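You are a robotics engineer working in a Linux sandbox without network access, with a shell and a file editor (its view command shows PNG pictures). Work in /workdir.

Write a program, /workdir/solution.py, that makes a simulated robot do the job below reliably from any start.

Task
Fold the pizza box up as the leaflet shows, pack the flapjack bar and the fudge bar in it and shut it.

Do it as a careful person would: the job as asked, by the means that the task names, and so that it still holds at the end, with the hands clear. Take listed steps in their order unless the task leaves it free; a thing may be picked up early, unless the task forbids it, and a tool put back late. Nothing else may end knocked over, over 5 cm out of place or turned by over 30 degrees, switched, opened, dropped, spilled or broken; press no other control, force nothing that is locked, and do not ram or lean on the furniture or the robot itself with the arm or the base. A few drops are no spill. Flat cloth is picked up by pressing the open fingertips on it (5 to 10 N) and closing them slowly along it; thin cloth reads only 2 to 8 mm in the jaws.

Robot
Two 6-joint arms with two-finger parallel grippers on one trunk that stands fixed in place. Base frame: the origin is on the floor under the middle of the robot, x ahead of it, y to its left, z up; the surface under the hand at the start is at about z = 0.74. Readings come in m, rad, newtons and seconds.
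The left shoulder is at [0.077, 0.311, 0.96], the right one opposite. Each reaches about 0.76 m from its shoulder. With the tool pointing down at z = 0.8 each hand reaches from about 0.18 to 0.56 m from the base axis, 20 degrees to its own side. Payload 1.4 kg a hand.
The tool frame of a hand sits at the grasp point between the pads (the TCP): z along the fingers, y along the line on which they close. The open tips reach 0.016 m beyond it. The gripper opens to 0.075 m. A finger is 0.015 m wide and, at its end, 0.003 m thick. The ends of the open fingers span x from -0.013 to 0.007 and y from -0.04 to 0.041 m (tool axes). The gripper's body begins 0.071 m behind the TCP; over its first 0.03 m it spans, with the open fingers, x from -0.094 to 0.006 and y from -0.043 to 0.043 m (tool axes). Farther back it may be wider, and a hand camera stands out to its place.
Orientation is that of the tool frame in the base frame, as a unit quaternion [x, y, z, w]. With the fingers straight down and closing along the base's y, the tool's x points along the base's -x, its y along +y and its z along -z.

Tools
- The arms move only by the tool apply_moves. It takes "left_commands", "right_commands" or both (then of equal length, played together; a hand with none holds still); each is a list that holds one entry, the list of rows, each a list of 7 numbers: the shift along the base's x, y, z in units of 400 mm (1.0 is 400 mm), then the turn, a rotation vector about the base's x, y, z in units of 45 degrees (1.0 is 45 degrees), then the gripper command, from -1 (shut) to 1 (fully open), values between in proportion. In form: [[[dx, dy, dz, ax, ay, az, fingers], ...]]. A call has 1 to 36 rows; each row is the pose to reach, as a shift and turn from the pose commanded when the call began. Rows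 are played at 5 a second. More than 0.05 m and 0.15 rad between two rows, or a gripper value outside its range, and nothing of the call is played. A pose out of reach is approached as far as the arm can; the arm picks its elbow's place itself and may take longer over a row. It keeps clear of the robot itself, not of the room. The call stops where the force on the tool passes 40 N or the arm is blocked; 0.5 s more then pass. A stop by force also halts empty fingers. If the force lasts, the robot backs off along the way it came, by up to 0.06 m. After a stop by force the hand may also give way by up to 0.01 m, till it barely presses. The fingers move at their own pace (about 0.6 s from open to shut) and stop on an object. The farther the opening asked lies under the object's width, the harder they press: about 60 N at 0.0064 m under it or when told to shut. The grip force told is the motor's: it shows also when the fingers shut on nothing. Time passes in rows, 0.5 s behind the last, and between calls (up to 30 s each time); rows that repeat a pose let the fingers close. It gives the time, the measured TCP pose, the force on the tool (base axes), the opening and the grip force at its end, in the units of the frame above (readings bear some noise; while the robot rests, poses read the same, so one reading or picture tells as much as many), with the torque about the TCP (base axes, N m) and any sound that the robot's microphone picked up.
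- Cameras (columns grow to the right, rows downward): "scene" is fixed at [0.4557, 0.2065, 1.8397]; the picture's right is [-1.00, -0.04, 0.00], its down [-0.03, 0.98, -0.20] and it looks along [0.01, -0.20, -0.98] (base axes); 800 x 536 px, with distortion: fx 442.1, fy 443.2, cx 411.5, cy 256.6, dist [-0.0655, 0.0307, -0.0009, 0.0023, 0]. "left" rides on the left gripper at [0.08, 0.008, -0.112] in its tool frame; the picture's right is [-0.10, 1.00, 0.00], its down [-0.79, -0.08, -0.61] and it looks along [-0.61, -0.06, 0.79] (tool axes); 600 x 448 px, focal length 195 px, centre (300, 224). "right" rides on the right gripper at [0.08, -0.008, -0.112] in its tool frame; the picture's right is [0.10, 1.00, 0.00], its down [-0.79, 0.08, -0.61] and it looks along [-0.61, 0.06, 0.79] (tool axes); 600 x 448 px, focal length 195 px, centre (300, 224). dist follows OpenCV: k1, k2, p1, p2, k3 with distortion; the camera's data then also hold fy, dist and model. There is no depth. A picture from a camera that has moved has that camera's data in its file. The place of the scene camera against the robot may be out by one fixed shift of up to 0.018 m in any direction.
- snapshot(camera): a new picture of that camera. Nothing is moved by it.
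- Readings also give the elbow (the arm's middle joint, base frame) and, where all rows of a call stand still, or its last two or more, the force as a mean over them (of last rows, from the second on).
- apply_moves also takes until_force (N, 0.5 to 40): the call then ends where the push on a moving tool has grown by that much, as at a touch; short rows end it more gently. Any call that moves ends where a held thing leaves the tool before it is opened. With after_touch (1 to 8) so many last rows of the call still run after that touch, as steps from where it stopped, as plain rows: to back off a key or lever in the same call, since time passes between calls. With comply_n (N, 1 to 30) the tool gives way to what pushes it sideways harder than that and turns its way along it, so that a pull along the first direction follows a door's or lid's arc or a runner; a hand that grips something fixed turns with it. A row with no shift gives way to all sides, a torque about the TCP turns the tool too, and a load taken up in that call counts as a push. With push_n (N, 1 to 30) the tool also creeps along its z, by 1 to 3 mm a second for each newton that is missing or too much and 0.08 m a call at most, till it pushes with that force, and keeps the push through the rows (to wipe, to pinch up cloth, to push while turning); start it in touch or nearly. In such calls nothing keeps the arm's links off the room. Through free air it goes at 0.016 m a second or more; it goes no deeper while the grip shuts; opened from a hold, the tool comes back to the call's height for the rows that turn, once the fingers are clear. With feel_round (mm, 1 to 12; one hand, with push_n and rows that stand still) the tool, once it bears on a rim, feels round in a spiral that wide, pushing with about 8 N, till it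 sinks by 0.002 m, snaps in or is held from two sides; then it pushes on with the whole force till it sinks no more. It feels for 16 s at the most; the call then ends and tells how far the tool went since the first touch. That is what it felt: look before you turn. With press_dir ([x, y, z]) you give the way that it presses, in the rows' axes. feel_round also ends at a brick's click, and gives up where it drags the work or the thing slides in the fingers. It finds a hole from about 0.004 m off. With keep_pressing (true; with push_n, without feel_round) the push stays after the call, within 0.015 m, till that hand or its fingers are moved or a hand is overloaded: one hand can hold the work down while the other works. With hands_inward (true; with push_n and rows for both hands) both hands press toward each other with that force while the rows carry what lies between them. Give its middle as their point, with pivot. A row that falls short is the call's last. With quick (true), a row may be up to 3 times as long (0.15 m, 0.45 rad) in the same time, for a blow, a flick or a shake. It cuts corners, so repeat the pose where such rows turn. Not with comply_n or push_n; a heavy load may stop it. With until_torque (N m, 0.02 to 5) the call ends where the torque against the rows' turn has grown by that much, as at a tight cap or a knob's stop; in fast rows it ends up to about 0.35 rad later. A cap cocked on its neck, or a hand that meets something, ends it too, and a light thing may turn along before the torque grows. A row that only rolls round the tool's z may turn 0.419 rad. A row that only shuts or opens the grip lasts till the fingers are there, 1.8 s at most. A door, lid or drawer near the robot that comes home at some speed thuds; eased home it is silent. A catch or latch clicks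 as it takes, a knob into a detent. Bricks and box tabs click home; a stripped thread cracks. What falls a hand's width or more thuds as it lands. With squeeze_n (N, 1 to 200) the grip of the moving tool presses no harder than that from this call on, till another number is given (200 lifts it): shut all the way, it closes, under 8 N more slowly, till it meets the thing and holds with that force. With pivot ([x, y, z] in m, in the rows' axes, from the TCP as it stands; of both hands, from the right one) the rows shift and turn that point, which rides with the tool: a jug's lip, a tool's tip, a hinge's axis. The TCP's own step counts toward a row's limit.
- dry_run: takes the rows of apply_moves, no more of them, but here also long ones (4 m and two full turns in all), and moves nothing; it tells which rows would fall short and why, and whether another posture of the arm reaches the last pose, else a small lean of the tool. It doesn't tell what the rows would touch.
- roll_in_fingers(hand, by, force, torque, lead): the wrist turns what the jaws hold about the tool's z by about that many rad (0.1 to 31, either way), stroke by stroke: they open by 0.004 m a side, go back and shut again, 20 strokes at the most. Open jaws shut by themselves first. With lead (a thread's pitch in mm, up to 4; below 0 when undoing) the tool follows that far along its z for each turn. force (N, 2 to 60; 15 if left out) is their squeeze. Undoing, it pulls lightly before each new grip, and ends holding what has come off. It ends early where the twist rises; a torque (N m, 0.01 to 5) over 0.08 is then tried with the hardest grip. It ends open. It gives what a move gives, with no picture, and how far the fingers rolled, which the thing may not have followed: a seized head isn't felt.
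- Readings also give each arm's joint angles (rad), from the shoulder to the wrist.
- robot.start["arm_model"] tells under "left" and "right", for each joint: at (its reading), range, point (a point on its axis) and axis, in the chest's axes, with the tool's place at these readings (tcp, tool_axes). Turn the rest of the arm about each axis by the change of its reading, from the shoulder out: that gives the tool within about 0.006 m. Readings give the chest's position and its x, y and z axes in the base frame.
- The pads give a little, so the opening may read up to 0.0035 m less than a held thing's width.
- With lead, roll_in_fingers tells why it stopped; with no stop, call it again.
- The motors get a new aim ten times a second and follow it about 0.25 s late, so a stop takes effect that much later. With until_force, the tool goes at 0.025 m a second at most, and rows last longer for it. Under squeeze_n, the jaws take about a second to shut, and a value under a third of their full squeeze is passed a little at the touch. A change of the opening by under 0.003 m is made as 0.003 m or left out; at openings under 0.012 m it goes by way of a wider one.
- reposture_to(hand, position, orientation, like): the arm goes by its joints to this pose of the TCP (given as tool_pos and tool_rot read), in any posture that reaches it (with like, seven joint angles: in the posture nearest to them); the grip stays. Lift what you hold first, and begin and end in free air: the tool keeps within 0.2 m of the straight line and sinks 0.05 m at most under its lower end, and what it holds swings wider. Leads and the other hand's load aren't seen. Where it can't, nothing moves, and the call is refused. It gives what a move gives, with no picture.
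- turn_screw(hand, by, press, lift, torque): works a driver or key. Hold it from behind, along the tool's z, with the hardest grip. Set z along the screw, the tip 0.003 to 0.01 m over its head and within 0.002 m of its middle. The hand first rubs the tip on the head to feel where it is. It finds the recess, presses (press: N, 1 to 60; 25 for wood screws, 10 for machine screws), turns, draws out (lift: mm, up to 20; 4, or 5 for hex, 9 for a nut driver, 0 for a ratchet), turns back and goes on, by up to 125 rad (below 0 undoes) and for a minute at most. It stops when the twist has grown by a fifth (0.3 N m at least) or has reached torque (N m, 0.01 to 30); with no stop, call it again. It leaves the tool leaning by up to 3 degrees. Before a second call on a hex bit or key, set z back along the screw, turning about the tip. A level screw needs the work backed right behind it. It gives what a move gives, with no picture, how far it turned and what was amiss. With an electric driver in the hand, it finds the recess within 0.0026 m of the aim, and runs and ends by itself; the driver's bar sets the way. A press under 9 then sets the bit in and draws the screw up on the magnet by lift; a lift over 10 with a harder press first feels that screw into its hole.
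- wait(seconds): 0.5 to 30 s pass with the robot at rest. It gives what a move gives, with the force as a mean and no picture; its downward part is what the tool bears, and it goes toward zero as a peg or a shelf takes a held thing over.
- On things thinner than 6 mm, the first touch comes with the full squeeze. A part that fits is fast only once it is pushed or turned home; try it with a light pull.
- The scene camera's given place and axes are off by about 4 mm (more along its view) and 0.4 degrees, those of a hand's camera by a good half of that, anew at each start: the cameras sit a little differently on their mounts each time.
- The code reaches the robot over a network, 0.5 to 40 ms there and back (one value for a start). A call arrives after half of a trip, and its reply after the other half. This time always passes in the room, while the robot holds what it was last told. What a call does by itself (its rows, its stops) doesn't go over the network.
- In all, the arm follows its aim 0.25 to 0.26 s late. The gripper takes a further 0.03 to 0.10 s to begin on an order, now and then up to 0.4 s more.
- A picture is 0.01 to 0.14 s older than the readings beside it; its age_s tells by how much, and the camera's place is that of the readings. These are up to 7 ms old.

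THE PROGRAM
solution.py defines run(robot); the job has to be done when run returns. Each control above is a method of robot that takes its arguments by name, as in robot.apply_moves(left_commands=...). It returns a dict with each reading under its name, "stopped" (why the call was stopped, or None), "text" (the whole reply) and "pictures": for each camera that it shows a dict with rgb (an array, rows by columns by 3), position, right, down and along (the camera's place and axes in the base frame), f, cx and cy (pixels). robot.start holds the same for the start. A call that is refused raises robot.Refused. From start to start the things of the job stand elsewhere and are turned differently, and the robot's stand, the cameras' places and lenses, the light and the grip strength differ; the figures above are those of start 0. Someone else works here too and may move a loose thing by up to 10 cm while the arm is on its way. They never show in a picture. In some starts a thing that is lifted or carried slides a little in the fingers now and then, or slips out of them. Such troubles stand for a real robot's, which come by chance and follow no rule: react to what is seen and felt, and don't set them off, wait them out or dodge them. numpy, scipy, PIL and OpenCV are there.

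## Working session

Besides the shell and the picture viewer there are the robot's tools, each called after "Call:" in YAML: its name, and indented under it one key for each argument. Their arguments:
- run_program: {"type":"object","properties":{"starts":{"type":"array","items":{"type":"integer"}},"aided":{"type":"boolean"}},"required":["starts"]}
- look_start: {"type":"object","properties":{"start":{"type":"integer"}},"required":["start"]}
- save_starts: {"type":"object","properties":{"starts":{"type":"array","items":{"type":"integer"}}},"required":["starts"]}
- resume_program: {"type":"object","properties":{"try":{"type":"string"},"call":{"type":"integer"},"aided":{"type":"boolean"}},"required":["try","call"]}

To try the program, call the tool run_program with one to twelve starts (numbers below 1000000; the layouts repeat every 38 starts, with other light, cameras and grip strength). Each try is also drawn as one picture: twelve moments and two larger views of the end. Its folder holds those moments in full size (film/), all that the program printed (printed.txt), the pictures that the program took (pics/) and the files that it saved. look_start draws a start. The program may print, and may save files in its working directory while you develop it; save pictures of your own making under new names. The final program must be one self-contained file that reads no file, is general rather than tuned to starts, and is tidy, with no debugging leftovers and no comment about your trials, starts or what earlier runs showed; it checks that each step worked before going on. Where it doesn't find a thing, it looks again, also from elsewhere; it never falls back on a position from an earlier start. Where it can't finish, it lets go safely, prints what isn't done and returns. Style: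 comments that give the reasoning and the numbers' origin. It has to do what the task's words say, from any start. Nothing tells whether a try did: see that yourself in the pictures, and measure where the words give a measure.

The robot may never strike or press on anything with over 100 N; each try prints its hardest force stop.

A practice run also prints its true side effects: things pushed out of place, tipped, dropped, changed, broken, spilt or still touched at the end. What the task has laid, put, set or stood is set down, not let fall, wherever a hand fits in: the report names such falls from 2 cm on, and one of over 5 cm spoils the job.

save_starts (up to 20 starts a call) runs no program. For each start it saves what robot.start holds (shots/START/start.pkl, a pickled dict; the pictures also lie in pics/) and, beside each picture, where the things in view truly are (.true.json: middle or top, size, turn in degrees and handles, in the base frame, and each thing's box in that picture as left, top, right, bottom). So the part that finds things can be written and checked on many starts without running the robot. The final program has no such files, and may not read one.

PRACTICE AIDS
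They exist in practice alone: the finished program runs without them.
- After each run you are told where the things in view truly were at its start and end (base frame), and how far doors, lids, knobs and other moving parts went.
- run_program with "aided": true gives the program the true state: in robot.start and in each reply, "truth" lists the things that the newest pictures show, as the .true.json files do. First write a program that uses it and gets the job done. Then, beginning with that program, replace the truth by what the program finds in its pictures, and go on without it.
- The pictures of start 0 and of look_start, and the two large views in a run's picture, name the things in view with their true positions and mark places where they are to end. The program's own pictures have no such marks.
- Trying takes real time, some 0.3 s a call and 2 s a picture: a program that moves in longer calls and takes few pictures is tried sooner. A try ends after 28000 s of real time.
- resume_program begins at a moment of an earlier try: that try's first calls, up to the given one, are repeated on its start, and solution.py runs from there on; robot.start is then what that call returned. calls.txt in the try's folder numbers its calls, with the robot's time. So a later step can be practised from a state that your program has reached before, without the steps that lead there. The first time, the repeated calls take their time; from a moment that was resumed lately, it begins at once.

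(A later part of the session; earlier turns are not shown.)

```bash
cd /workdir && cat src/d_est.py src/d_room.py src/e_move.py src/e_watch.py
```

```text
ARM={'left':NB,'right':NB+28}; SCENE=NB+56
def arm_pose(h,q,e):
    p0,R0,pts,ax=forward(h,q); qq=q+e[:6]; qq[1:5]+=e[18:22]*weight_torque(pts,ax,R0)
    p,R,_,_=forward(h,qq); Rb=turn(e[15:18])
    return Rb@(p-pts[0])+pts[0]+e[12:15]+e[22:25]-p0,turn(e[25:28])@Rb@R@R0.T
LOCAL=np.array([0.9]*3+[0.004]*3)
class Belief:
    def __init__(s,start):
        arm=np.r_[[0.004,0.008,0.008,0.05,0.04,0.04],[2]*3,[0.005]*3,[25,25,6],[0.008,0.012,0.003],[0.002,0.002,0.007,0.009],LOCAL]
        s.x=np.zeros(SCENE+6); s.x[2]=TABLE
        s.P=np.diag(np.r_[[30,30,0.2,0.001,0.001,0.1],[0.002]*len(HINGES),arm,arm,[10,10,10,0.007,0.007,0.007]]**2)
        s.free=np.ones(len(HINGES),bool); s.hue={c:25. for c in('left','right','scene')}
        for h in HANDS:
            o=ARM[h]; s.x[o+18:o+22]=[0.002,0.001,0.013,0.02]; s.x[o+16]=-0.012; s.x[o+1]=-0.008
            q=np.delete(start[h+'_joint angles'],2)
            s.update(lambda x:arm_pose(h,q,x[o:o+28])[0],range(o,o+28),np.zeros(3),[4,4,4])
    def jac(s,f,cols):
        y=f(s.x); H=np.zeros((len(y),len(s.x)))
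        for i in cols:
            x=s.x.copy(); x[i]+=1e-4; H[:,i]=(f(x)-y)/1e-4
        return y,H
    def update(s,f,cols,value,sd):
        y,H=s.jac(f,cols); S=H@s.P@H.T+np.diag(np.square(sd)); K=s.P@H.T@np.linalg.inv(S)
        s.x=s.x+K@(value-y); s.P=s.P-K@S@K.T
    def box(s): return box_from(s.x)
    def loosen(s,place=0,yaw=0,creases=0):
        """Allow for a slide of the box and for a change in the creases that have been folded."""
        i=np.r_[0,1,5,6:NB]; s.P[i,i]+=np.r_[place,place,np.radians(yaw),np.radians(creases)*s.free*(abs(s.x[6:NB])>0.05)]**2
    def locate(s,place,sd):
        for i,value,spread in((0,place[0],sd),(1,place[1],sd),(5,np.radians(place[2]),sd/150)): s.put(i,value,spread)
    def doubt(s,name): i=6+HINGES.index(name); return np.degrees(np.sqrt(s.P[i,i]))
    def put(s,i,value,sd): s.x[i]=value; s.P[i,:]=0; s.P[:,i]=0; s.P[i,i]=sd*sd
    def expect(s,name,deg,sd): s.put(6+HINGES.index(name),np.radians(deg),np.radians(sd))
    def fix(s,angles):
        for name,deg in angles.items(): s.expect(name,deg,0.7); s.free[HINGES.index(name)]=False
    def moved(s,h,amount):
        i=np.arange(ARM[h]+22,ARM[h]+28); k=np.exp(-amount)
        s.x[i]*=k; s.P[i,:]*=k; s.P[:,i]*=k; s.P[i,i]+=(1-k*k)*LOCAL**2
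    def true(s,h,p,R,x=None):
        x=s.x if x is None else x
        dp,dR=arm_pose(h,inverse(h,p,R),x[ARM[h]:ARM[h]+28]); return p+dp,dR@R
    def joints(s,h,p,R,rounds=3):
        q=inverse(h,p,R)
        for _ in range(rounds):
            dp,dR=arm_pose(h,q,s.x[ARM[h]:ARM[h]+28]); q=inverse(h,p-dp,dR.T@R)
        return q
    def camera(s,name,pic,tool,x):
        p,R=cam_of(pic); p=p*1000
        if name=='scene': return p+x[SCENE:SCENE+3],turn(x[SCENE+3:])@R
        tp,tR=s.true(name,*tool,x); o=ARM[name]; M=tR@turn(x[o+9:o+12])@tool[1].T
        return tp+tR@x[o+6:o+9]+M@(p-tool[0]),M@R
    def view(s,name,pic,tool):
        vw=View(pic,s.hue[name]); vw.name,vw.tool=name,tool; vw.p,vw.R=s.camera(name,pic,tool,s.x); return vw
    def see(s,vw,ranges=(20,14,9,6,4,3),tries=5):
        """Take in a picture. True: it fits. False: it shows that the box is not as believed. None: too little of the box shows."""
        name=vw.name; p0,R0=s.camera(name,vw.pic,vw.tool,s.x); pivot=p0 if name=='scene' else s.true(name,*vw.tool)[0]
        def f(x):
            p,R=s.camera(name,vw.pic,vw.tool,x); D=R@R0.T
            return np.r_[x[:NB],p+D@(pivot-p0)-pivot,(D[2,1]-D[1,2])/2,(D[0,2]-D[2,0])/2,(D[1,0]-D[0,1])/2]
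        y0,H=s.jac(f,range(SCENE,SCENE+6) if name=='scene' else range(ARM[name],ARM[name]+28)); H[:NB,:NB]=np.eye(NB)
        C=H@s.P@H.T+np.diag(np.r_[np.zeros(NB),[0.2]*3,[0.0007]*3]**2)+np.eye(NB+6)*1e-12
        unsure=[i for i in range(6,NB) if C[i,i]>np.radians(3.5)**2]; spread={}
        def refine(y):
            y,Cp=fit(vw,y0,C,p0,R0,pivot,ranges[-2:],y)
            for i in unsure: y[i],spread[i]=scan(vw,y,i,y0[i],np.sqrt(C[i,i]))
            return fit(vw,y0,C,p0,R0,pivot,ranges[-3:],y) if unsure else (y,Cp)
        y,Cp=refine(fit(vw,y0,C,p0,R0,pivot,ranges[:-2])[0])
        if vw.share<0.72:
            first=best=(vw.score,y); L=np.linalg.cholesky(C); dice=np.random.default_rng(0)
            for _ in range(tries):
                start=y0+L@dice.normal(size=len(y0)); start[6:NB]=first[1][6:NB]; y,_=fit(vw,y0,C,p0,R0,pivot,ranges,start)
                if vw.score>best[0]: best=(vw.score,y)
                if vw.share>0.75: break
            y,Cp=fit(vw,y0,C,p0,R0,pivot,ranges[-2:],best[1]) if best is first else refine(best[1])
        if vw.count<14 or vw.share<0.52: return False if vw.miss>16 else None
        K=s.P@H.T@np.linalg.inv(C); s.x=s.x+K@(y-y0); P=s.P-K@(C-Cp)@K.T; s.P=(P+P.T)/2
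        for i in unsure:
            if spread[i]>np.radians(3.5): s.put(i,s.x[i],spread[i])
        return True
# ---------------------------------------------------------------- what the arms must keep clear of
def _hand_balls():
    balls=[]
    for z,x0,x1,r in((14,-4,3,2),(7,-7,2,2.7),(-1,-11,1,3.7),(-10,-18,0,5),(-20,-27,-1,6),(-31,-44,-2,7.5),(-43,-72,-4,9),(-57,-84,-6,12)):
        for x in np.linspace(x0,x1,int((x1-x0)/(1.5*r+3))+2): balls+=[(x,s*r,z,r,s) for s in(1,-1)]
    balls+=[(x,s*19,-55,8,s) for x in(-89,-1) for s in(1,-1)]+[(x,y,-74,15,0) for x in(-80,-57,-33,-10) for y in(-28,0,28)]
    balls+=[(-44,0,z,29,0) for z in(-105,-128,-150)]+[(x,0,-124,8,0) for x in(0,18,36,54)]+[(86,0,-121,21,0)]
    return np.array(balls,float)
BALLS=_hand_balls()
# link (upper arm, forearm, wrist), offsets across it, to its side and along it from its far joint, radius
LINKS=np.array([(0,-10,0,-198,45),(0,-10,0,-132,45),(0,-10,0,-66,45),(0,-12,0,5,62),(1,-58,0,-240,55),(1,-44,37,-211,47),(1,-44,-37,-211,47),(1,-47,0,-190,40),(1,-35,0,-145,33),
                (1,-24,0,-100,33),(1,-12,0,-55,37),(1,0,0,-3,48),(2,-4,0,-54,46),(2,-8,0,0,31),(2,-44,0,7,28),(2,-70,0,-19,32),(2,-72,0,9,31)])
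LINK_R=LINKS[:,4]
RADII=np.r_[BALLS[:,3],LINK_R]
FINGER=np.r_[BALLS[:,4],LINK_R*0]
DEPTH=np.r_[16-BALLS[:,2],LINK_R*0+300]
BIG=(RADII>=7.5)|(DEPTH<3)
def arm_balls(h,q,w):
    p,R,pts,ax=forward(h,q); c=BALLS[:,:3].copy(); c[:,1]+=BALLS[:,4]*w/2
    along=np.diff(pts[1:5],axis=0)/[[UPPER],[FORE],[WRIST]]; x,y,_=ax[1]; across=along@[[0,0,-y],[0,0,x],[y,-x,0]]; k=LINKS[:,0]
    return np.vstack([p+c@R.T,pts[2+k]+across[k]*LINKS[:,1:2]+ax[1]*LINKS[:,2:3]+along[k]*LINKS[:,3:4]])
def obstacle(*arms):
    """The larger balls of an arm in one or more postures, as rows of x, y, z and radius."""
    return np.vstack([np.c_[P,RADII][BIG] for P in arms])
def apart(P,other): return float(((cdist(P[BIG],other[:,:3])-other[:,3]).min(1)-RADII[BIG]).min())
def block(centre,yaw,half):
    """The six faces of an upright block, as rows of outward normal and offset."""
    N=np.r_[rot(Z,yaw).T,-rot(Z,yaw).T]; return np.c_[N,-N@centre-np.r_[half,half]]
def beyond(P,faces):
    """Distance of points from solids given by their faces (one column for each solid); negative within."""
    e=(P@faces[...,:3].reshape(-1,3).T+faces[...,3].ravel()).reshape(*P.shape[:-1],-1,6)
    return np.sqrt((np.maximum(e,0)**2).sum(-1))+np.minimum(e.max(-1),0)
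CHEST=block([0,0,829],0,[162,390,29])
def _edges():
    out=np.zeros((len(POLY),8,3)); out[:,:,2]=-1e3
    for i,P in enumerate(POLY):
        E=np.roll(P,-1,0)-P; n=np.c_[E[:,1],-E[:,0]]/np.linalg.norm(E,axis=1)[:,None]; out[i,:len(P)]=np.c_[n,-(n*P).sum(1)]
    return out
EDGES=_edges()
class Card:
    """The box in one state, ready for distance checks."""
    def __init__(s,state):
        F=state.frames(); s.R=np.array([F[n][0] for n in NAMES]); s.t=np.array([F[n][1] for n in NAMES])
    def gaps(s,P):
        L=(P[None]-s.t[:,None])@s.R
        out=np.maximum((L[...,:2]@EDGES[:,:,:2].transpose(0,2,1)+EDGES[:,None,:,2]).max(2),0)
        return np.hypot(out,L[...,2])-THICK/2
SOFT=FINGER!=0
CARD_MARGIN=RADII+np.where(DEPTH>200,14,np.where(SOFT,3,8))
class Room:
    """The table's near edge (heading of its inward normal, distance), the leaflet and the bars (x, y, heading)."""
    def __init__(s,edge,leaflet,bars):
        s.edge,s.leaflet,s.bars=edge,leaflet,bars; s.cache={}; s.keep_out=[]
    def on_table(s,P): return P@heading(s.edge[0])-s.edge[1]
    def solids(s,but=None):
        """The faces of the chest, the leaflet and the bars."""
        key=tuple(tuple(place) for n,place in s.bars.items() if n!=but)
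        if key not in s.cache:
            foot=np.array([*s.leaflet[:2],TABLE]); back=heading(s.leaflet[2]); stand=block(foot+100*back,s.leaflet[2],[100,SHEET[0]/2,SHEET[2]])
            slope=unit(Z*SHEET[1]-back*SHEET[2]); stand[3]=[*slope,-slope@foot]
            s.cache[key]=np.array([CHEST,stand]+[block([x,y,TABLE],yaw,[BAR[0]/2,BAR[1]/2,BAR[2]+THICK]) for x,y,yaw in key])
        return np.array([*s.cache[key],*s.keep_out]) if s.keep_out else s.cache[key]
    def spare(s,P,card,touch=None,bar=None):
        """The least clearance (mm) beyond what errors of pose may use up. With `touch`, the fingers may meet the table and those panels."""
        gaps=card.gaps(P)-CARD_MARGIN; table=P[:,2]-TABLE-RADII-10*~SOFT
        if touch is not None:
            for n in touch: gaps[NAMES.index(n),SOFT]=np.inf
            table[DEPTH<25]=np.inf
        solid=(beyond(P,s.solids(bar))-RADII[:,None]).min(0)
        return float(min(gaps.min(),table.min(),(solid-[14,20,6,6,6][:len(solid)]).min()))
FRICTION=np.radians([0.27,0.8,0.5,0.4,0.47,0.45])
STIFF=np.array([80,80,80,40,10,10.])
OTHER={'left':'right','right':'left'}
class Stuck(Exception):
    """A step can't go on as planned."""
class Lost(Stuck):
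    """The box isn't where or as it was believed to be."""
class Pt:
    """A way point: tool point `at` is at p; R tool axes; w opening; f force the tool is to put on things; grip: opening asked for"""
    def __init__(s,p,R,w,at=TIP,f=(0,0,0),grip=None):
        s.R=R; s.w=w; s.at=np.array(at,float); s.f=np.array(f,float); s.tcp=np.array(p,float)-R@s.at; s.grip=w if grip is None else grip
    def point(s,at=None): return s.tcp+s.R@(s.at if at is None else at)
    def but(s,shift=(0,0,0),w=None,f=None,grip=None):
        return Pt(s.point()+shift,s.R,s.w if w is None else w,s.at,s.f if f is None else f,grip if grip is not None or w is not None else s.grip)
def finger(sign,w): return TIP+[0,sign*w/2,0]
def between(a,b,step,spin=6.):
    pa,pb=a.point(b.at),b.point(); d=rotvec(b.R@a.R.T)
    n=max(1,int(np.ceil(max(np.linalg.norm(pb-pa)/step,np.linalg.norm(b.tcp-a.tcp)/36,np.degrees(np.linalg.norm(d))/spin,np.linalg.norm(b.f-a.f)/6,abs(b.w-a.w)/max(step*1.5,6))-1e-6)))
    return [Pt(pa+(pb-pa)*t,turn(d*t)@a.R,a.w+(b.w-a.w)*t,b.at,a.f+(b.f-a.f)*t,a.grip+(b.grip-a.grip)*t) for t in np.arange(1,n+1)/n]
def pose_of(h,q,w): return Pt(*forward(h,q)[:2],w,np.zeros(3))
def rest_pose(h,swing=20): return Pt(shoulder(h)+heading(swing*SIDE[h])*215+Z*15,pointing(swing*SIDE[h]),OPEN)
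def pressing(h,q,pt):
    """How far the joints' aims must lie beyond q, so that the soft arm puts the way point's force on things."""
    p,R,pts,ax=forward(h,q); return np.cross(ax,p+R@pt.at-pts)@pt.f/1000/STIFF
def span(q): return (UPPER+FORE)*np.cos((q[2]-FORE_BEND)/2)
def ease(q):
    """Room left in the joints, in mm of the same worth as clearance. The wrist sags by some degrees, and the arm gives way when more than 502 mm are asked for between shoulder and wrist."""
    return float(min(150*min((np.minimum(q-Q_LOW,Q_HIGH-q)-[0.05,0.05,0,0.1,0.15,0.1]).min(),2.45-q[2]),2*(502-span(q))))
MOST_LAG=0.17
SHORT=r'(left|right) hand out of reach[^:]*: row (\d+).*?short by ([\d.]+) m and ([\d.]+) rad'
class Body:
    def __init__(s,robot):
        s.robot=robot; s.last=robot.start; s.est=Belief(robot.start); s.room=None
        s.cmd={h:s.read(h) for h in HANDS}; s.aim={h:s.here(h) for h in HANDS}
        s.lead={h:np.zeros(6) for h in HANDS}; s.bias={h:np.zeros(6) for h in HANDS}; s.fric={h:FRICTION.copy() for h in HANDS}
        s.q={h:inverse(h,*s.read(h)) for h in HANDS}; s.lost=set(); s.holding={}; s.cargo={}; s.clicks=s.overloads=0
        s.tries=Counter(); s.setbacks=Counter(); s.cleared=set(); s.packed={}; s.locked=s.back_folded=False; s.doubts=s.outcomes=(); s.checked=False
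    def read(s,h): return np.array(s.last[h+'_tool_pos'])*1000,Rotation.from_quat(s.last[h+'_tool_rot']).as_matrix()
    def width(s,h): return s.last[h+'_width']*1000
    def here(s,h):
        p,R=s.est.true(h,*s.read(h)); return Pt(p,R,min(s.width(h),OPEN),np.zeros(3))
    def balls(s,h,pt=None):
        pt=pt or s.aim[h]; return arm_balls(h,inverse(h,pt.tcp,pt.R),pt.w)
    def bulk(s,h,*pts):
        """An arm as an obstacle to the other one. The robot's own check goes by the poses that are asked for, so these count too."""
        postures=[]
        for pt in pts or [s.aim[h]]: motor=s.est.joints(h,pt.tcp,pt.R,1); postures+=[s.balls(h,pt),arm_balls(h,motor+pressing(h,motor,pt),pt.w)]
        return obstacle(*postures)
    def spare(s,h,pt,card,touch=None,other=None,bar=None):
        q=inverse(h,pt.tcp,pt.R)
        if ease(q)<-40 or q[2]<STRAIGHT+1e-6: return min(ease(q),-28)-np.linalg.norm(forward(h,q)[0]-pt.tcp)
        motor=s.est.joints(h,pt.tcp,pt.R,1)
        if ease(motor)<-15: return ease(motor)
        lag=pressing(h,motor,pt) if pt.f.any() else np.zeros(6)
        return min(ease(motor),500*(MOST_LAG-abs(lag[1])),s.clearance(arm_balls(h,q,pt.w),arm_balls(h,motor+lag,pt.w),card,touch,other,bar))
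    def clearance(s,true,asked,card,touch=None,other=None,bar=None):
        room=min(s.room.spare(true,card,touch,bar),(beyond(asked,CHEST[None])[:,0]-RADII).min()-4)
        return room if other is None else min(room,apart(true,other)-6,apart(asked,other)-10)
    def path(s,h,pts,step=30.,spin=6.):
        out=[s.aim[h]]
        for p in pts: out+=between(out[-1],p,step,spin)
        return out[1:]
    def row(s,h,pt):
        q=s.est.joints(h,pt.tcp,pt.R); s.lead[h]=np.clip(s.lead[h]+(q-s.q[h])/0.003,-1,1); s.q[h]=q
        lag=pressing(h,q,pt); lag/=max(abs(lag[1])/(MOST_LAG-0.008),1)
        p,R,_,_=forward(h,np.clip(q+lag+s.fric[h]*s.lead[h]+s.bias[h],Q_LOW+0.02,Q_HIGH-0.02))
        return p,R,pt
    def play(s,paths,free=False,again=0,carry_on=False,**kw):
        rows={h:[s.row(h,p) for p in v] for h,v in paths.items()}; n=max(len(v) for v in rows.values())
        rows={h:v+v[-1:]*(n-len(v)) for h,v in rows.items()}
        i=shortfalls=0
        while i<n:
            out=[]; index=[]; prev={h:s.cmd[h] for h in rows}
            while i<n:
                d={h:(rows[h][i][0]-prev[h][0],rotvec(rows[h][i][1]@prev[h][1].T)) for h in rows}
                k=int(max(max(np.linalg.norm(a)/48,np.linalg.norm(b)/0.144) for a,b in d.values()))+1
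                if out and (len(out)+k>36 or any(np.trace(rows[h][i][1]@s.cmd[h][1].T)<-0.7 for h in rows)): break
                for t in np.arange(1,k+1)/k: out.append({h:(prev[h][0]+d[h][0]*t,turn(d[h][1]*t)@prev[h][1],rows[h][i][2]) for h in rows})
                prev={h:rows[h][i][:2] for h in rows}; index+=[i]*k; i+=1
            args={h+'_commands':[[[*((r[h][0]-s.cmd[h][0])/400).tolist(),*(rotvec(r[h][1]@s.cmd[h][1].T)/(np.pi/4)).tolist(),float(np.clip(2*r[h][2].grip/OPEN-1,-1,1))] for r in out]] for h in rows}
            was={h:s.read(h) for h in rows}
            s.last=s.robot.apply_moves(**args,**kw); s.note()
            short={h:(int(k),1000*float(far),float(turned)) for h,k,far,turned in re.findall(SHORT,s.last['text'])}
            end=min([len(out)]+[k for k,_,_ in short.values()])
            for h in rows:
                before=out[end-2][h] if end>1 else s.cmd[h]; s.cmd[h]=out[end-1][h][:2]; s.aim[h]=out[end-1][h][2]; p,R=s.read(h)
                s.est.moved(h,np.linalg.norm(p-was[h][0])/120+np.linalg.norm(rotvec(R@was[h][1].T))/0.7+0.03)
                if h in short:
                    s.lost.add(h); (p,R),(_,far,turned)=s.cmd[h],short[h]
                    s.cmd[h]=(p+unit(before[0]-p)*far,turn(unit(rotvec(before[1]@R.T))*turned)@R)
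            if s.last['stopped']:
                for h in rows: s.cmd[h]=s.read(h); s.halt(h)
                at=re.search(r'row (\d+)',s.last['stopped'])
                if not(again and at and ('limit' in s.last['stopped'] or carry_on and 'left the tool' in s.last['stopped'])): return False
                again-=1; i=index[min(int(at.group(1)),len(index))-1]
            elif short:
                shortfalls+=1; i=index[end-1]+1
                if shortfalls>10 or max(far for _,far,_ in short.values())>(25 if i==n else 50):
                    for h in rows: s.halt(h)
                    raise Stuck('an arm cannot follow its way')
        if free:
            for h in rows:
                if h in s.lost or np.linalg.norm(s.read(h)[0]-forward(h,s.q[h])[0])>25: s.resync(h); continue
                e=np.clip(s.q[h]-inverse(h,*s.read(h)),-0.02,0.02); e[1:4]*=ramp(s.q[h][2],0.6,1.0)
                s.bias[h]+=0.25*e; s.fric[h]=np.clip(s.fric[h]+0.2*e*s.lead[h],0.4*FRICTION,2*FRICTION)
        return True
    def halt(s,h):
        """Take the pose where the hand has stopped as its aim."""
        grip=s.aim[h].grip; s.aim[h]=s.here(h); s.aim[h].grip=grip; s.q[h]=inverse(h,*s.read(h)); s.lead[h]*=0
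    def note(s): s.clicks+=s.last['text'].count('click'); s.overloads+='limit' in(s.last['stopped'] or'')
    def wait(s,seconds): s.last=s.robot.wait(seconds=seconds); s.note()
    def go(s,h,*pts,step=30.,spin=6.,**kw): return s.play({h:s.path(h,pts,step,spin)},**kw)
    def resync(s,h):
        """After a stop the robot's commanded pose is unknown; a move by the joints sets it anew."""
        p,R,_=s.row(h,s.aim[h])
        try: s.last=s.robot.reposture_to(hand=h,position=(p/1000).tolist(),orientation=Rotation.from_matrix(R).as_quat().tolist(),like=list(s.last[h+'_joint angles']))
        except s.robot.Refused: return
        s.cmd[h]=(p,R); s.lost.discard(h); s.note()
    def berth(s,h,q,w,card,other):
        """The clearance of an arm on its way, and of what it carries."""
        p,R,_,_=forward(h,q); room=s.clearance(arm_balls(h,q,w),arm_balls(h,s.est.joints(h,p,R,1),w),card,None,other)
        if h not in s.cargo: return room
        P=p+s.cargo[h]@R.T; return min(room,card.gaps(P).min()-18,beyond(P,s.room.solids()).min()-18,P[:,2].min()-TABLE-22,s.room.on_table(P).min()+8)
    def route(s,h,goal,start=None):
        """Poses that lead by the joints to the goal, and how much they lack of 14 mm clearance. It tries the direct way, ways over higher poses, then random detours."""
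        start=start or s.aim[h]; card=Card(s.est.box()); other=s.bulk(OTHER[h]); a,z,home=(inverse(h,p.tcp,p.R) for p in(start,goal,rest_pose(h)))
        def raised(q,by): return q+np.array([0,-0.3,0.05,0.05,0,0])*by
        def tucked(q): return np.r_[q[0],home[1:5],q[5]]
        vias=[[],[raised((a+z)/2,0.5)]]+[[raised(a,k),raised(z,k)] for k in(0.35,0.8,1.4)]+[[raised(a,k),tucked(a),tucked(z),raised(z,k)] for k in(0,0.4,0.9)]+[[raised(a,k),home,raised(z,k)] for k in(0,0.4,0.9)]
        vias+=[[z+(a-z)*DICE.uniform()+DICE.normal(size=6)*[0.1,0.25,0.3,0.3,0.15,0.2]] for _ in range(80)]
        best=(-np.inf,None); ends=[s.berth(h,q,p.w,card,other) for q,p in((a,start),(z,goal))]
        for via in vias:
            qs=[a]
            for q in via+[z]:
                n=int(max(abs(q-qs[-1])/[0.07,0.07,0.09,0.12,0.12,0.135]))+1; qs+=list(np.linspace(qs[-1],q,n+1)[1:])
            k=np.arange(len(qs)); ws=start.w+(goal.w-start.w)*np.minimum(k/min(k[-1],5),1)
            need=np.minimum(14,np.minimum(ends[0]-2+3*k,ends[1]-2+3*k[::-1]))
            lack=np.inf
            for q,w,m in zip(qs,ws,need):
                lack=min(lack,s.berth(h,q,w,card,other)-m,300*joint_margin(q))
                if lack<best[0]: break
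            if lack>best[0]: best=(lack,[pose_of(h,q,w) for q,w in zip(qs[1:-1],ws[1:-1])]+[goal])
            if lack>=0 or via is vias[10] and best[0]>-6: break
        return best
    def at_rest(s,h): return np.linalg.norm(s.aim[h].tcp-rest_pose(h).tcp)<5
    def travel(s,h,goal):
        if h in s.lost and s.here(h).point(TIP)[2]>TABLE+25: s.halt(h); s.resync(h)
        lack,pts=s.route(h,goal)
        if lack<-14 and not s.at_rest(OTHER[h]) and not s.aim[OTHER[h]].f.any():
            s.play({OTHER[h]:s.route(OTHER[h],rest_pose(OTHER[h]))[1]}); lack,pts=s.route(h,goal)
        if lack<-14: raise Stuck('no clear way for the %s arm'%h)
        return s.play({h:pts},free=True,squeeze_n=200)
    def look(s,name):
        r=s.robot.snapshot(camera=name); tell(r)
        vw=s.est.view(name,r['pictures'][name],None if name=='scene' else s.read(name)); vw.room=s.room
        for h in HANDS: vw.hide(s.balls(h,s.here(h)),RADII*np.where(DEPTH>200,0.85,1))
        for h,P in s.cargo.items(): vw.hide(s.here(h).tcp+P@s.here(h).R.T,np.full(len(P),13))
        return vw
DICE=np.random.default_rng(0)
def search(score,*ranges,draws=150):
    """The best arguments for score(): random draws from the ranges (lists are choices), then smaller and smaller steps from the best."""
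    dice=DICE
    def draw(near=None,size=1):
        return [(r[dice.integers(len(r))] if near is None else near[i]) if isinstance(r,list) else dice.uniform(*r) if near is None
                else float(np.clip(near[i]+dice.normal()*size*(r[1]-r[0]),*r)) for i,r in enumerate(ranges)]
    found=sorted(((score(*x),x) for x in(draw() for _ in range(draws))),key=lambda f:-f[0])[:3]
    for k in range(draws):
        i=k%3 if k<draws//2 else int(np.argmax([f[0] for f in found])); x=draw(found[i][1],0.15*(1-k/draws)+0.015); v=score(*x)
        if v>found[i][0]: found[i]=(v,x)
    return max(found,key=lambda f:f[0])
# ---------------------------------------------------------------- keeping track of the box
CAMERA,GAZES=np.array([80.,0,-112]),np.array([unit(v) for v in([-0.2,0,0.98],[-0.33,0.4,0.87],[-0.33,-0.4,0.87])])
def place_of(st): return np.array([*st.c[:2],azimuth(st.R[:,0])])
def placed(st,place): return State([*place[:2],TABLE],rot(Z,place[2]),st.ang)
def way(a,b):
    """The change of place and heading from a to b."""
    return np.array([b[0]-a[0],b[1]-a[1],wrap(b[2]-a[2])])
def leaning(h,p,tilt,side,roll):
    """Tool axes at p: fingers tilted away from the shoulder, tilted sideways, and rolled."""
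    az=azimuth(p-shoulder(h)); return rot(heading(az),side)@pointing(az,tilt,roll)
def observe(b,camera,steady=True,options=({},)):
    """Take a picture and bring the belief up to date. Each option gives the ranges that some creases may now have; the one that fits best is taken.
    With `steady`, a box that has moved ends the step, whose plan no longer holds."""
    before=b.est.box(); vw=b.vw=b.look(camera); prior=b.est; prior.loosen(creases=0.7); found=[]
    for wide in(False,True):
        for ranges in(*options,*(d for d in b.doubts if d not in options)):
            est=copy.deepcopy(prior)
            for name,(low,high) in ranges.items(): est.expect(name,(low+high)/2,(high-low)/4.5+1)
            if wide: est.loosen(place=15,yaw=5,creases=5)
            seen=est.see(vw,(30,20,12,8,5,4,3),tries=8) if wide else est.see(vw)
            found.append((vw.score if seen else -1e6*(1+(seen is False))-len(found),seen,est))
            if seen and vw.share>0.88 and vw.miss<0.07*vw.count: break
        _,seen,b.est=max(found,key=lambda f:f[0])
        if seen is not False: break
    record(b,vw,seen); st=b.est.box()
    if seen is False: raise Lost('the box is not as expected')
    if steady and np.linalg.norm(way(place_of(before),place_of(st))*[1,1,3])>25: raise Stuck('the box has moved')
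    if steady and max(abs(st.ang[n]-before.ang[n]) for n in HINGES)>25: raise Stuck('a crease has given way')
    return st
def go_to_view(b,h,target,rolls=(-100,100),eyes=(),near=None):
    """Bring the hand's camera to where the target shows above the fingers, away from the places in `eyes`, or near a given one."""
    card=Card(b.est.box()); other=b.bulk(OTHER[h])
    def pose(dx,dy,z,*lean):
        p=np.array([target[0]+dx,target[1]+dy,TABLE+z]); return Pt(p,leaning(h,p,*lean),OPEN)
    def score(*x):
        pt=pose(*x); eye=pt.point(CAMERA); sight=(target-eye)@pt.R; off=np.degrees(np.arccos(min((GAZES[:1 if near is None else 3]@unit(sight)).max(),1)))
        novel=min([np.linalg.norm(eye-e) for e in eyes]+[150]) if near is None else -2*np.linalg.norm(eye-near)
        return min(b.spare(h,pt,card,None,other),22)-0.25*max(off-8,0)-0.5*max(off-16,0)*(near is not None)-0.04*abs(np.linalg.norm(sight)-220)-0.05*np.hypot(*x[3:5])+0.08*novel
    b.travel(h,pose(*search(score,(-200,200),(-200,200),(70,190),(-15,45),(-25,25),rolls)[1]))
def panel_middle(st,name):
    R,t=st.frames()[name]; return t+R[:,:2]@POLY[NAMES.index(name)].mean(0)
def review(b,h):
    """See which of the outcomes (options as for observe) a step has had; look from elsewhere while a crease is unclear."""
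    options=b.outcomes or({},); b.est.loosen(place=6,yaw=2,creases=1.5); eyes=[]; st=observe(b,h,False,options); b.outcomes=()
    for _ in range(4):
        unsure=[n for n in options[0] if b.est.doubt(n)>(4 if len(eyes)<2 else 7) and n!='top']
        if not unsure: break
        eyes.append(b.vw.p); go_to_view(b,h,panel_middle(st,max(unsure,key=b.est.doubt)),eyes=eyes); st=observe(b,h,False)
    return st
def take_stock(b):
    """See what has come of a step that was broken off."""
    target=panel_middle(b.est.box(),next(iter(b.outcomes[0]),'base')); h='left' if target[1]>0 else 'right'
    b.travel(OTHER[h],rest_pose(OTHER[h])); go_to_view(b,h,target); b.est.loosen(place=10,yaw=4); review(b,h)
def scene_views(b):
    """Pictures of the scene camera, with the arms swung further aside each time, as they may hide what is looked for."""
    for swing in(20,65,-10):
        for h in HANDS:
            pt=rest_pose(h,swing)
            if np.linalg.norm(b.aim[h].tcp-pt.tcp)>5: b.go(h,pt,free=True)
        yield b.look('scene')
def calibrate(b,hands=HANDS):
    """Two pictures of the box with the wrist rolled either way tell a hand's errors from its camera's."""
    views=[]
    for h in hands:
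        for rolls in((-75,-30),(30,75)):
            st=b.est.box(); go_to_view(b,h,st.c+st.R[:,0]*(50 if h=='left' else -60),rolls); seen=b.est.see(vw:=b.look(h),(30,20,12,8,5,4,3),tries=10); record(b,vw,seen); views.append(vw)
        b.travel(h,rest_pose(h))
    return views
def survey(b):
    """Find the blank, the bars, the leaflet and the table's edge."""
    finders={'blank':(0.6,lambda vw:find_box(vw,b.est.box(),np.arange(0,360,8))),'leaflet':(0.9,find_leaflet),**{n:(0.5,lambda vw,n=n:find_bar(vw,n)) for n in BARS}}
    found={n:(-np.inf,) for n in finders}; views=[]; b.est.locate((400,-130,0),30)
    for vw in scene_views(b):
        views.append(vw)
        for n,(enough,find) in finders.items():
            if found[n][0]<enough: found[n]=max(found[n],find(vw))
        if all(found[n][0]>=finders[n][0] for n in finders): break
    log('survey',len(views),*('%s %.2f %s'%(n[:4],v[0],I(v[1:])) for n,v in found.items()))
    if found['blank'][0]<0.15: raise Stuck('the blank was not found')
    views+=[b.look(h) for h in HANDS]; b.est.locate(found['blank'][1:],8)
    b.room=Room(find_edge(views)[1:],found['leaflet'][1:],{n:found[n][1:] for n in BARS if found[n][0]>0.25})
    b.est.see(views[-3]); record(b,views[-3],None); views=views[:-2]+calibrate(b); b.room.edge=find_edge(views)[1:]; log('edge',I(b.room.edge))
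    for n in list(b.room.bars): b.room.bars[n]=max(find_bar(b.est.view('scene',vw.pic,None),n) for vw in views if vw.name=='scene')[1:]
def refind(b):
    """With the arms out of the way, find the box wherever it has got to, then see it from near."""
    st=b.est.box(); best=(-np.inf,)
    for vw in scene_views(b):
        for ranges in(*(b.outcomes or[{}]),*b.doubts):
            guess=st.copy(); guess.ang.update({n:np.mean(r) for n,r in ranges.items()})
            best=max(best,(*find_box(vw,guess,place_of(st)[2]+np.arange(-48,49,8)),ranges),key=lambda f:f[0])
        if best[0]>0.5: break
    log('refind %.2f'%best[0],I(best[1:4]),best[4])
    for n,free in zip(HINGES,b.est.free):
        low,high=best[4].get(n,(st.ang[n]-7,st.ang[n]+7))
        if free and abs(low+high)>6: b.est.expect(n,(low+high)/2,(high-low)/4.5+1)
    if best[0]>0.1: b.est.locate(best[1:4],8)
    calibrate(b,['right'])
```

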